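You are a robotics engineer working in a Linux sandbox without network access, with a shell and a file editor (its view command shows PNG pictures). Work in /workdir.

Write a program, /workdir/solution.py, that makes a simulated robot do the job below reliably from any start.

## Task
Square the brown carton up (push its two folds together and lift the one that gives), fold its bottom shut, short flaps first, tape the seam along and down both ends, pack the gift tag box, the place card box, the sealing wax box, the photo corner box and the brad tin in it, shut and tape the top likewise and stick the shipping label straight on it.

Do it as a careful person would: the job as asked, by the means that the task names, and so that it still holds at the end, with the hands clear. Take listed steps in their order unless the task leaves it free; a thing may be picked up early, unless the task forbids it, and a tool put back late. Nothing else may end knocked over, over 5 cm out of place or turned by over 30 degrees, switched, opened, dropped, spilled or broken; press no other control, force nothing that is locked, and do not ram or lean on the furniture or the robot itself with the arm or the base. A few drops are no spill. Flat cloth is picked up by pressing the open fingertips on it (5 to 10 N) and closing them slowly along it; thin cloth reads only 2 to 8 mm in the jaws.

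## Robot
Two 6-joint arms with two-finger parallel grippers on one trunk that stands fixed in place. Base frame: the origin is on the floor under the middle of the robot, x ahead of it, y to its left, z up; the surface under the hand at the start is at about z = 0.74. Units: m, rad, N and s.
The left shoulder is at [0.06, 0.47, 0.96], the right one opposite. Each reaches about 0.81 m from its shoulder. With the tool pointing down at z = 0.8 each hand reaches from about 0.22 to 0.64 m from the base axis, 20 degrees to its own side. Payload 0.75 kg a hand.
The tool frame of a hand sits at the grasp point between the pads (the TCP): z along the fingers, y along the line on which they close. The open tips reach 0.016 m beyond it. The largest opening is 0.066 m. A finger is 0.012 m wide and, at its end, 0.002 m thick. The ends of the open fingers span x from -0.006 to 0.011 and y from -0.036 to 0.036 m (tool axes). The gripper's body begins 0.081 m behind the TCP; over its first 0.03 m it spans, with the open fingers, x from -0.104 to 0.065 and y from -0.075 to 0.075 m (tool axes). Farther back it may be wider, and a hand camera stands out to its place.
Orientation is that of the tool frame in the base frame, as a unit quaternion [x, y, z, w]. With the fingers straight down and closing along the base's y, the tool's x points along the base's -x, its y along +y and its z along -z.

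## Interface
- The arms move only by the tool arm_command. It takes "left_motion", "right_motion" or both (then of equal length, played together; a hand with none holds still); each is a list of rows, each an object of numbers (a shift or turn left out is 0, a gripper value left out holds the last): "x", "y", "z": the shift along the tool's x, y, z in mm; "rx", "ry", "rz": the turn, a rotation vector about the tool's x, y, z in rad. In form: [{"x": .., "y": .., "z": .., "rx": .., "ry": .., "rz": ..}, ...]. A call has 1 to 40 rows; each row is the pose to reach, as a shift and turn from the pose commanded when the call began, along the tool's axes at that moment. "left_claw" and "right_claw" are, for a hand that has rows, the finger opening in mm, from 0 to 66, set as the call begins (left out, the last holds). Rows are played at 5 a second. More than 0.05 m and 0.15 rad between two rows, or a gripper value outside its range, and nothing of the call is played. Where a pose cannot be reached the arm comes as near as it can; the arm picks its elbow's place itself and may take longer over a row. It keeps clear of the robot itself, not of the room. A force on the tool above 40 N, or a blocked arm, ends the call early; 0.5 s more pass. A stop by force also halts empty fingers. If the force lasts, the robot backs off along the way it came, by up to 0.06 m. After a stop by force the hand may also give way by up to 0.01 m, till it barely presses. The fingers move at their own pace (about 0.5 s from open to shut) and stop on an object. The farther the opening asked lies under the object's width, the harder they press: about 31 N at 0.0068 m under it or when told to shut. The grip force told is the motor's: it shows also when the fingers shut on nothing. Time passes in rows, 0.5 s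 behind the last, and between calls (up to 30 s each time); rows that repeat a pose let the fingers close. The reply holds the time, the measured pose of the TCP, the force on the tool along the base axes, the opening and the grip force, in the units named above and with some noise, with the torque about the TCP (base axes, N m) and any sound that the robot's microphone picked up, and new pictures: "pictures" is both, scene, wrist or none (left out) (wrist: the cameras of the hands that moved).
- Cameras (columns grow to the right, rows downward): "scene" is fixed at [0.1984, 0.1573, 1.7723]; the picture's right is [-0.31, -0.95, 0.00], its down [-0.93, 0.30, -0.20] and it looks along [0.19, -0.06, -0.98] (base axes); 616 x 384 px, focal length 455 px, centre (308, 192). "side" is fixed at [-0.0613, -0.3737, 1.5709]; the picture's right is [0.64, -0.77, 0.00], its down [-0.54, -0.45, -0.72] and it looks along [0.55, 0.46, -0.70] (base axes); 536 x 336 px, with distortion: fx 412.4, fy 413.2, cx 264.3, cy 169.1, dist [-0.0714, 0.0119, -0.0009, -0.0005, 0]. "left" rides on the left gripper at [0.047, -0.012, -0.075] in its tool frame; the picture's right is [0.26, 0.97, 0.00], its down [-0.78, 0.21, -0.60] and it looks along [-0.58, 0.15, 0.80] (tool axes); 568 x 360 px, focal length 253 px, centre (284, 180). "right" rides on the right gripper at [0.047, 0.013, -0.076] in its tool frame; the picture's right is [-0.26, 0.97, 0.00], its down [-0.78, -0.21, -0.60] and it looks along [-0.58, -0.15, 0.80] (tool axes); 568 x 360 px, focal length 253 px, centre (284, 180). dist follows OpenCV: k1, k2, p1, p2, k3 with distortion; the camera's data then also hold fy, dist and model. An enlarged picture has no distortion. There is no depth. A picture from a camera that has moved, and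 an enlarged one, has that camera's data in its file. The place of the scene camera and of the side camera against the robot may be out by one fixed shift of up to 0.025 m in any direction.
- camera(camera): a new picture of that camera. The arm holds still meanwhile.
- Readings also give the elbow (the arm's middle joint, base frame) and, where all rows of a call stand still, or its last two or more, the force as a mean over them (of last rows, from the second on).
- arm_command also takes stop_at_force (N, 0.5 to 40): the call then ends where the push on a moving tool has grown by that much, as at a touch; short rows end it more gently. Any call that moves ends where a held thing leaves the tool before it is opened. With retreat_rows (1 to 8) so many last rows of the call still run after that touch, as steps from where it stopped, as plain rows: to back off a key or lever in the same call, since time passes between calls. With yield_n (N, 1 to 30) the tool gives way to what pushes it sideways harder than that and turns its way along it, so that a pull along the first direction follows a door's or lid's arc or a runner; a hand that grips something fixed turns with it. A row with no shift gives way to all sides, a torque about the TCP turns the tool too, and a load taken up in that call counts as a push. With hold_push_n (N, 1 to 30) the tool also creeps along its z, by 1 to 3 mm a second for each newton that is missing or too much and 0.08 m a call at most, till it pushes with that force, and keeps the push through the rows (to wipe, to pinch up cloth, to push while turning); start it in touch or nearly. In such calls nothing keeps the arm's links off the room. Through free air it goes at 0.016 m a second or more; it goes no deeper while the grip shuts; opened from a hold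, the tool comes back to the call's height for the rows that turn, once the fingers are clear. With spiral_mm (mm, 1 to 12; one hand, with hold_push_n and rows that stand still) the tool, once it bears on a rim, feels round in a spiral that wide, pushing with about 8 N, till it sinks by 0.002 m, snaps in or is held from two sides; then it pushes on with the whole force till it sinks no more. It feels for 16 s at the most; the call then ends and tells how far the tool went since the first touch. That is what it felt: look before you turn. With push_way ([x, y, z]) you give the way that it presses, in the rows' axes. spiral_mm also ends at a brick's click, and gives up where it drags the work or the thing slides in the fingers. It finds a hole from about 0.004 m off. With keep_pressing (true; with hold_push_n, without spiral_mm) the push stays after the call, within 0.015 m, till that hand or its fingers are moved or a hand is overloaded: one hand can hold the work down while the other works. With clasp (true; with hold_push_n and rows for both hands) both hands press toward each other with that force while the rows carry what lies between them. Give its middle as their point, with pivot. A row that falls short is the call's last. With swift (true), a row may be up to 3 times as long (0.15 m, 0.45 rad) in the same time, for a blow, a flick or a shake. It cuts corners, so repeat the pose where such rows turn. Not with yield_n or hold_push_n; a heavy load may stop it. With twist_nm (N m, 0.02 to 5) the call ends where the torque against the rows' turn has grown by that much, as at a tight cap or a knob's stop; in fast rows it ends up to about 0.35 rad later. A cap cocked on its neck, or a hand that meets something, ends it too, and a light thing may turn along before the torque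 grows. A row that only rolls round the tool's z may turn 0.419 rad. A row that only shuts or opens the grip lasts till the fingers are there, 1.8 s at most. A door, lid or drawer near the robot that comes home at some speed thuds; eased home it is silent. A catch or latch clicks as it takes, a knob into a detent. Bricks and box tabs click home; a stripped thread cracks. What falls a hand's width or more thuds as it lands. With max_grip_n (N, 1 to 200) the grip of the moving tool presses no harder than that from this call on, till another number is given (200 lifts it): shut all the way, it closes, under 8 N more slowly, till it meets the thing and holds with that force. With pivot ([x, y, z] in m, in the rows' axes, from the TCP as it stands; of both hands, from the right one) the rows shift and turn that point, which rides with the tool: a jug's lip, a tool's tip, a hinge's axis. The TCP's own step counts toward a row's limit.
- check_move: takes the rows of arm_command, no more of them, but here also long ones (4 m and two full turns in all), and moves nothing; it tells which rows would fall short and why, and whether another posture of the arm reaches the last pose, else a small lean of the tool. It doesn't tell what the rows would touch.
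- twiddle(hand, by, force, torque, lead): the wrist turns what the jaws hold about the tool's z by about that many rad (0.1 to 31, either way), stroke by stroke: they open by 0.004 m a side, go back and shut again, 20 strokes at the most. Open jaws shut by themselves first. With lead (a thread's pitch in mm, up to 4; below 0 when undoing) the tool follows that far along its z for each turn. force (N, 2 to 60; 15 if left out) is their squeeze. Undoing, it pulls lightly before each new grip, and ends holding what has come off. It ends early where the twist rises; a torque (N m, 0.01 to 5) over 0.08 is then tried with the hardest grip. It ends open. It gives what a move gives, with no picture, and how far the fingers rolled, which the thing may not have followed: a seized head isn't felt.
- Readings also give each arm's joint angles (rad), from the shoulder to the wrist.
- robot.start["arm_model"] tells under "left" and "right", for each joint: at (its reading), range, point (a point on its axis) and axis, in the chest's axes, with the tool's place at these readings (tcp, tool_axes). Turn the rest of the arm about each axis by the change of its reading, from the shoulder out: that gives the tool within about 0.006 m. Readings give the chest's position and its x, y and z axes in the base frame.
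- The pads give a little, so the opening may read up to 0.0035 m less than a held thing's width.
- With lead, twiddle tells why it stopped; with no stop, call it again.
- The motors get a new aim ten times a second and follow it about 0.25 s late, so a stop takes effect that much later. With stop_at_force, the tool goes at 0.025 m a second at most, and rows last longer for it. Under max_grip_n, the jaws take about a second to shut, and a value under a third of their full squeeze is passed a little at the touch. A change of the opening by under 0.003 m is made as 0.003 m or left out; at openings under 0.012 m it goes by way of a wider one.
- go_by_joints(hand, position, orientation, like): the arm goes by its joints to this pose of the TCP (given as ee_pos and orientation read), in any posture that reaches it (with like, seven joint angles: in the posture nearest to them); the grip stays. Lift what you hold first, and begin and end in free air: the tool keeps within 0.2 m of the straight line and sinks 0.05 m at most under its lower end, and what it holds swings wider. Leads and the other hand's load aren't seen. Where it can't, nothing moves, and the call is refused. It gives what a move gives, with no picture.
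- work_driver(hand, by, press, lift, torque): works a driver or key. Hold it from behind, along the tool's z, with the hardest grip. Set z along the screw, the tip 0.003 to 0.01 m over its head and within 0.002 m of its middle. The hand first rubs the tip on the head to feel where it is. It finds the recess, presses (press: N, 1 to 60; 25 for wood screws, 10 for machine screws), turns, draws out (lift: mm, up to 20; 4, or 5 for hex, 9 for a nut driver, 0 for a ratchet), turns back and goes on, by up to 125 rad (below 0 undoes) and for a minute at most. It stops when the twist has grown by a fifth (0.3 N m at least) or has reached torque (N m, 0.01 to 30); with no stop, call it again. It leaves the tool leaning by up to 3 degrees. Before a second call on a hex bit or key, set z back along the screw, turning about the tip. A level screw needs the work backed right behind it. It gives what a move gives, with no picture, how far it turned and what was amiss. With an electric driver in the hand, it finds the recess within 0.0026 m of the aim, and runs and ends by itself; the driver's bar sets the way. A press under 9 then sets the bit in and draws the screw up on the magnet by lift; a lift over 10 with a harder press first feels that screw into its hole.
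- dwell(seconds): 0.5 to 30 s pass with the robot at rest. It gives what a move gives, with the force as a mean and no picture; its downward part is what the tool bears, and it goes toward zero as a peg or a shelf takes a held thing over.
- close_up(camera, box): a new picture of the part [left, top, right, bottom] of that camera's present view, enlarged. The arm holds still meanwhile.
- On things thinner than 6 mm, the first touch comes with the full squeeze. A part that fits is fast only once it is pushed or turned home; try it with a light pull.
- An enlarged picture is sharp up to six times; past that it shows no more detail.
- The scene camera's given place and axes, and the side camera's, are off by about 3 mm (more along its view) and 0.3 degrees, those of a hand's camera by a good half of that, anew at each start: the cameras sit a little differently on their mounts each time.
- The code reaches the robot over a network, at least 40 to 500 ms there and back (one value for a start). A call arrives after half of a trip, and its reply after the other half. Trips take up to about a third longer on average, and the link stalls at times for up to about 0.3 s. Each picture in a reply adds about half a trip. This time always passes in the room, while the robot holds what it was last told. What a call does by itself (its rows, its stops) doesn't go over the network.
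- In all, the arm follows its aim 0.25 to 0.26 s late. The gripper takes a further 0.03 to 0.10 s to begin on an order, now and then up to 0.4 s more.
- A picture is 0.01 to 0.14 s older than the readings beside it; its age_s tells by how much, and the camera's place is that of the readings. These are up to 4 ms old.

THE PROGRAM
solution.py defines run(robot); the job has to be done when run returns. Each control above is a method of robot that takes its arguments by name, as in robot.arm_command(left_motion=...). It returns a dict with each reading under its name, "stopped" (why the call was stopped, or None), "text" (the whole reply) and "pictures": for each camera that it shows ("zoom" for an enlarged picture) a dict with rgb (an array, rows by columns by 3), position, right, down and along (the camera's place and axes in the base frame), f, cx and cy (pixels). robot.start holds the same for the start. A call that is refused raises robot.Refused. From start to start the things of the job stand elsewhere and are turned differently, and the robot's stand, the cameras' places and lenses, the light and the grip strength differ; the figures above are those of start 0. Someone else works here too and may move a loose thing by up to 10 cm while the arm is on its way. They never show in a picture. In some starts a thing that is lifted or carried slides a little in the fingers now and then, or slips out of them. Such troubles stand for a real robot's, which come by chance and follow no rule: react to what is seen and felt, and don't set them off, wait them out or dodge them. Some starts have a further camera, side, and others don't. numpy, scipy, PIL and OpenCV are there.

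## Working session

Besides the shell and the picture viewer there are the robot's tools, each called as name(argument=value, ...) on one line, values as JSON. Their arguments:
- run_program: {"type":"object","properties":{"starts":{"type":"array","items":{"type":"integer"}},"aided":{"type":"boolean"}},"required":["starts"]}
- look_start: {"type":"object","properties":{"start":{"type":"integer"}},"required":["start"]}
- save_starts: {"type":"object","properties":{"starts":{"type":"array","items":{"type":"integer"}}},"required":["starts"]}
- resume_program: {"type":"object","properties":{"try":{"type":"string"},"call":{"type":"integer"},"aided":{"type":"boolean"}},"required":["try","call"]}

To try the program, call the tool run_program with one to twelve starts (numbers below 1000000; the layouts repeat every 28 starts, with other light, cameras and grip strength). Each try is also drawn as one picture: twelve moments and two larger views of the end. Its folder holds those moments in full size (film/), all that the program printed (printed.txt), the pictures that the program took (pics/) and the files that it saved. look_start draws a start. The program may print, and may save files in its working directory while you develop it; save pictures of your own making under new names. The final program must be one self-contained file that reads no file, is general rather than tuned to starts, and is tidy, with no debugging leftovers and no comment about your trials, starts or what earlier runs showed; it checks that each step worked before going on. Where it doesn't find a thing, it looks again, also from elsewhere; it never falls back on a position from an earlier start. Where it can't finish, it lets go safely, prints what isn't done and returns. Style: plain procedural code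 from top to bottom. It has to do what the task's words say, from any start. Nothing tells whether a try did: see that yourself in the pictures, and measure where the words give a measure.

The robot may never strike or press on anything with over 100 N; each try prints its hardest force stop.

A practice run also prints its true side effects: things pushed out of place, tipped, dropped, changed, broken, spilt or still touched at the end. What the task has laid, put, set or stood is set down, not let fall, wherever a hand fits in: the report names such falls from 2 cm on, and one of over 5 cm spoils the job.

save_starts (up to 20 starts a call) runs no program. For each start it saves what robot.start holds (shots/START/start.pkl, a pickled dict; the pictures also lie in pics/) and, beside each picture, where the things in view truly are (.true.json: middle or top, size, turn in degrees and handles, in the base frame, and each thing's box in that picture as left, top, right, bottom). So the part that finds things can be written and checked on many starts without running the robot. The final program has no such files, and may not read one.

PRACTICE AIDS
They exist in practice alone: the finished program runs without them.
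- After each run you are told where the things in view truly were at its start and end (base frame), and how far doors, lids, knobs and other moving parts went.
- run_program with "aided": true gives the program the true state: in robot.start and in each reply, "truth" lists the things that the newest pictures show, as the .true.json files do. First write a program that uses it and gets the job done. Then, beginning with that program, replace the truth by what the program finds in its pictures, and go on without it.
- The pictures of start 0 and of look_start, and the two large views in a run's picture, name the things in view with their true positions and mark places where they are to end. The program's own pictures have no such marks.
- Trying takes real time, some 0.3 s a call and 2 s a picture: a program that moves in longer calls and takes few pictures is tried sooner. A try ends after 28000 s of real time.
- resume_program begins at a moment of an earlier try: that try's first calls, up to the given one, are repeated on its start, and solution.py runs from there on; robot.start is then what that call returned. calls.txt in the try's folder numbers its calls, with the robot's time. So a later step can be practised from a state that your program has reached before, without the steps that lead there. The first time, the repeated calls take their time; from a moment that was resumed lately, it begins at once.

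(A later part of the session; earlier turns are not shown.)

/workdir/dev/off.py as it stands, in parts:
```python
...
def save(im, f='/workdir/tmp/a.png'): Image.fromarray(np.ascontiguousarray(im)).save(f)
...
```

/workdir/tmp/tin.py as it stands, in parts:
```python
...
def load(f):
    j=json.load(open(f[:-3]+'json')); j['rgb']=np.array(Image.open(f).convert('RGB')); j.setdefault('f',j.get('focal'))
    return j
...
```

View /workdir/tmp/a.png

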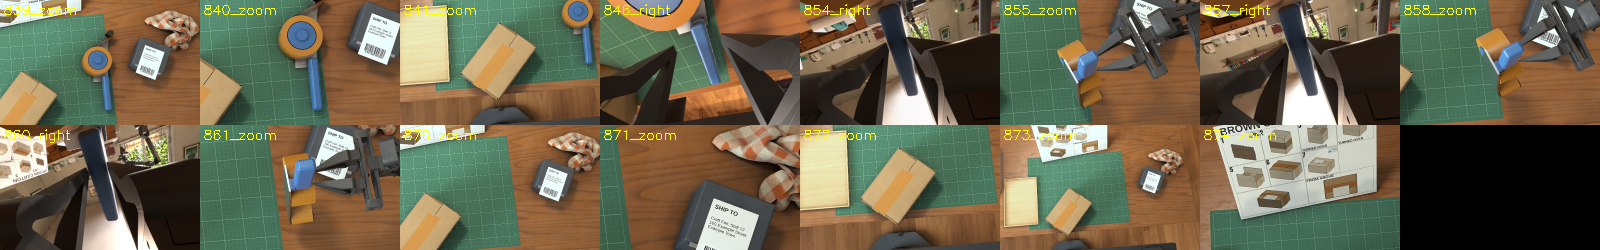

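```bash
cd /workdir && cat > tmp/v5.py <<'E'
import glob, os, cv2, json, numpy as np
from PIL import Image
run='/workdir/runs/189_start263'
fs = sorted(glob.glob(run + '/pics/*.png'), key=lambda f: int(os.path.basename(f).split('_')[0]))
num = [int(os.path.basename(f).split('_')[0]) for f in fs]
ims=[]
for k,f in enumerate(fs):
    if f.endswith('right.png') and k>20 and 'zoom' in fs[k-1] and 'zoom' in fs[k-2]:
        j=json.load(open(f[:-3]+'json'))
        print(num[k], np.round(j['position'],2), np.round(j['along'],2))
        if j['position'][1]>-0.33 and j['position'][2]<1.14:
            im=cv2.resize(np.array(Image.open(f).convert('RGB')),(284,180),interpolation=cv2.INTER_AREA)
            cv2.putText(im,str(num[k]),(3,14),0,0.5,(255,255,0),2); ims.append(im)
while len(ims)%5: ims.append(np.zeros((180,284,3),np.uint8))
Image.fromarray(np.vstack([np.hstack(ims[i:i+5]) for i in range(0,len(ims),5)])).save('tmp/b.png')
E
timeout 60 python3 tmp/v5.py; cat runs/189_start263/printed.txt | tail -3; sed -n '800,825p' runs/189_start249/calls.txt | cut -c1-220
```

```text
206 [ 0.47 -0.28  0.91] [-0.58  0.05 -0.81]
235 [ 0.52 -0.27  0.95] [0.96 0.22 0.17]
284 [ 0.52 -0.19  1.02] [-0.43  0.57 -0.7 ]
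322 [ 0.48 -0.27  0.91] [-0.58  0.05 -0.81]
349 [ 0.54 -0.26  0.95] [0.95 0.27 0.17]
393 [ 0.5  -0.23  1.  ] [-0.25  0.83 -0.5 ]
402 [ 0.32 -0.33  1.07] [ 0.45  0.04 -0.89]
426 [ 0.32 -0.33  1.07] [ 0.46  0.04 -0.89]
445 [ 0.35 -0.24  0.91] [ 0.25  0.54 -0.8 ]
688 [ 0.48 -0.28  0.91] [-0.58  0.08 -0.81]
714 [ 0.52 -0.27  0.88] [0.96 0.22 0.17]
762 [ 0.54 -0.2   0.93] [-0.52  0.7  -0.5 ]
816 [ 0.47 -0.28  0.91] [-0.58  0.1  -0.81]
843 [ 0.52 -0.27  0.88] [0.97 0.19 0.18]
889 [ 0.54 -0.2   0.93] [-0.52  0.7  -0.5 ]
800 1235.2 s arm_command
801 1236.0 s go_by_joints
802 1240.2 s arm_command
803 1241.5 s arm_command
804 1243.5 s arm_command
805 1245.3 s go_by_joints
806 1247.1 s go_by_joints
807 1247.2 s close_up
808 1247.4 s close_up
809 1247.5 s close_up
810 1247.8 s close_up
811 1252.6 s close_up
812 1259.0 s go_by_joints
813 1260.8 s arm_command
814 1260.9 s camera
815 1266.7 s go_by_joints
816 1266.8 s close_up
817 1273.8 s go_by_joints
818 1275.0 s arm_command
819 1275.0 s camera
820 1281.7 s go_by_joints
821 1281.8 s close_up
822 1289.0 s go_by_joints
823 1290.2 s arm_command
824 1290.2 s camera
825 1297.2 s go_by_joints
```

View /workdir/tmp/b.png

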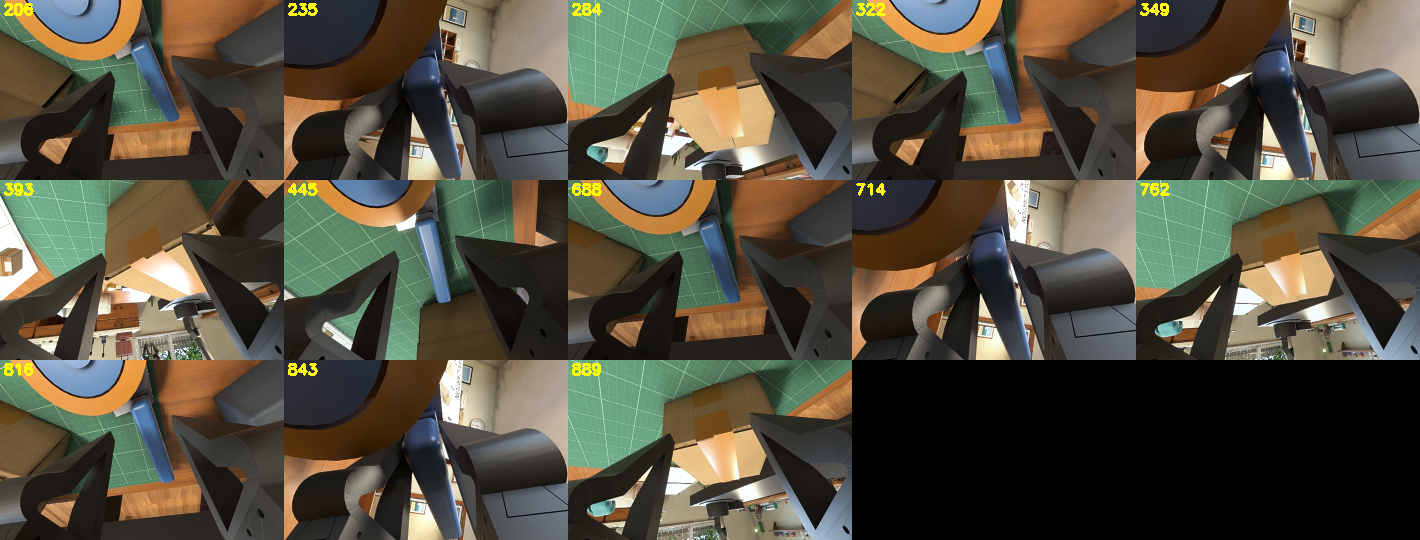

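```bash
cd /workdir && sed -n '776,812p' runs/189_start249/calls.txt | cut -c1-200; cat runs/189_start249/printed.txt
```

```text
776 1200.7 s go_by_joints
777 1200.7 s close_up
778 1201.0 s close_up
779 1201.1 s close_up
780 1205.2 s go_by_joints
781 1207.0 s go_by_joints
782 1209.5 s arm_command
783 1209.5 s camera
784 1211.3 s arm_command
785 1212.1 s arm_command
786 1213.0 s arm_command
787 1213.8 s arm_command
788 1215.1 s arm_command
789 1222.3 s arm_command
790 1223.9 s arm_command
791 1223.9 s camera
792 1224.0 s close_up
793 1225.6 s arm_command
794 1225.6 s camera
795 1225.7 s close_up
796 1229.2 s go_by_joints
797 1229.2 s camera
798 1229.3 s close_up
799 1231.1 s arm_command
800 1235.2 s arm_command
801 1236.0 s go_by_joints
802 1240.2 s arm_command
803 1241.5 s arm_command
804 1243.5 s arm_command
805 1245.3 s go_by_joints
806 1247.1 s go_by_joints
807 1247.2 s close_up
808 1247.4 s close_up
809 1247.5 s close_up
810 1247.8 s close_up
811 1252.6 s close_up
812 1259.0 s go_by_joints
Stopped, as the left hand cannot reach [0.84 0.17 0.88]. Not done: taping its top from the other end, sticking the label on, putting the tape gun back.
```

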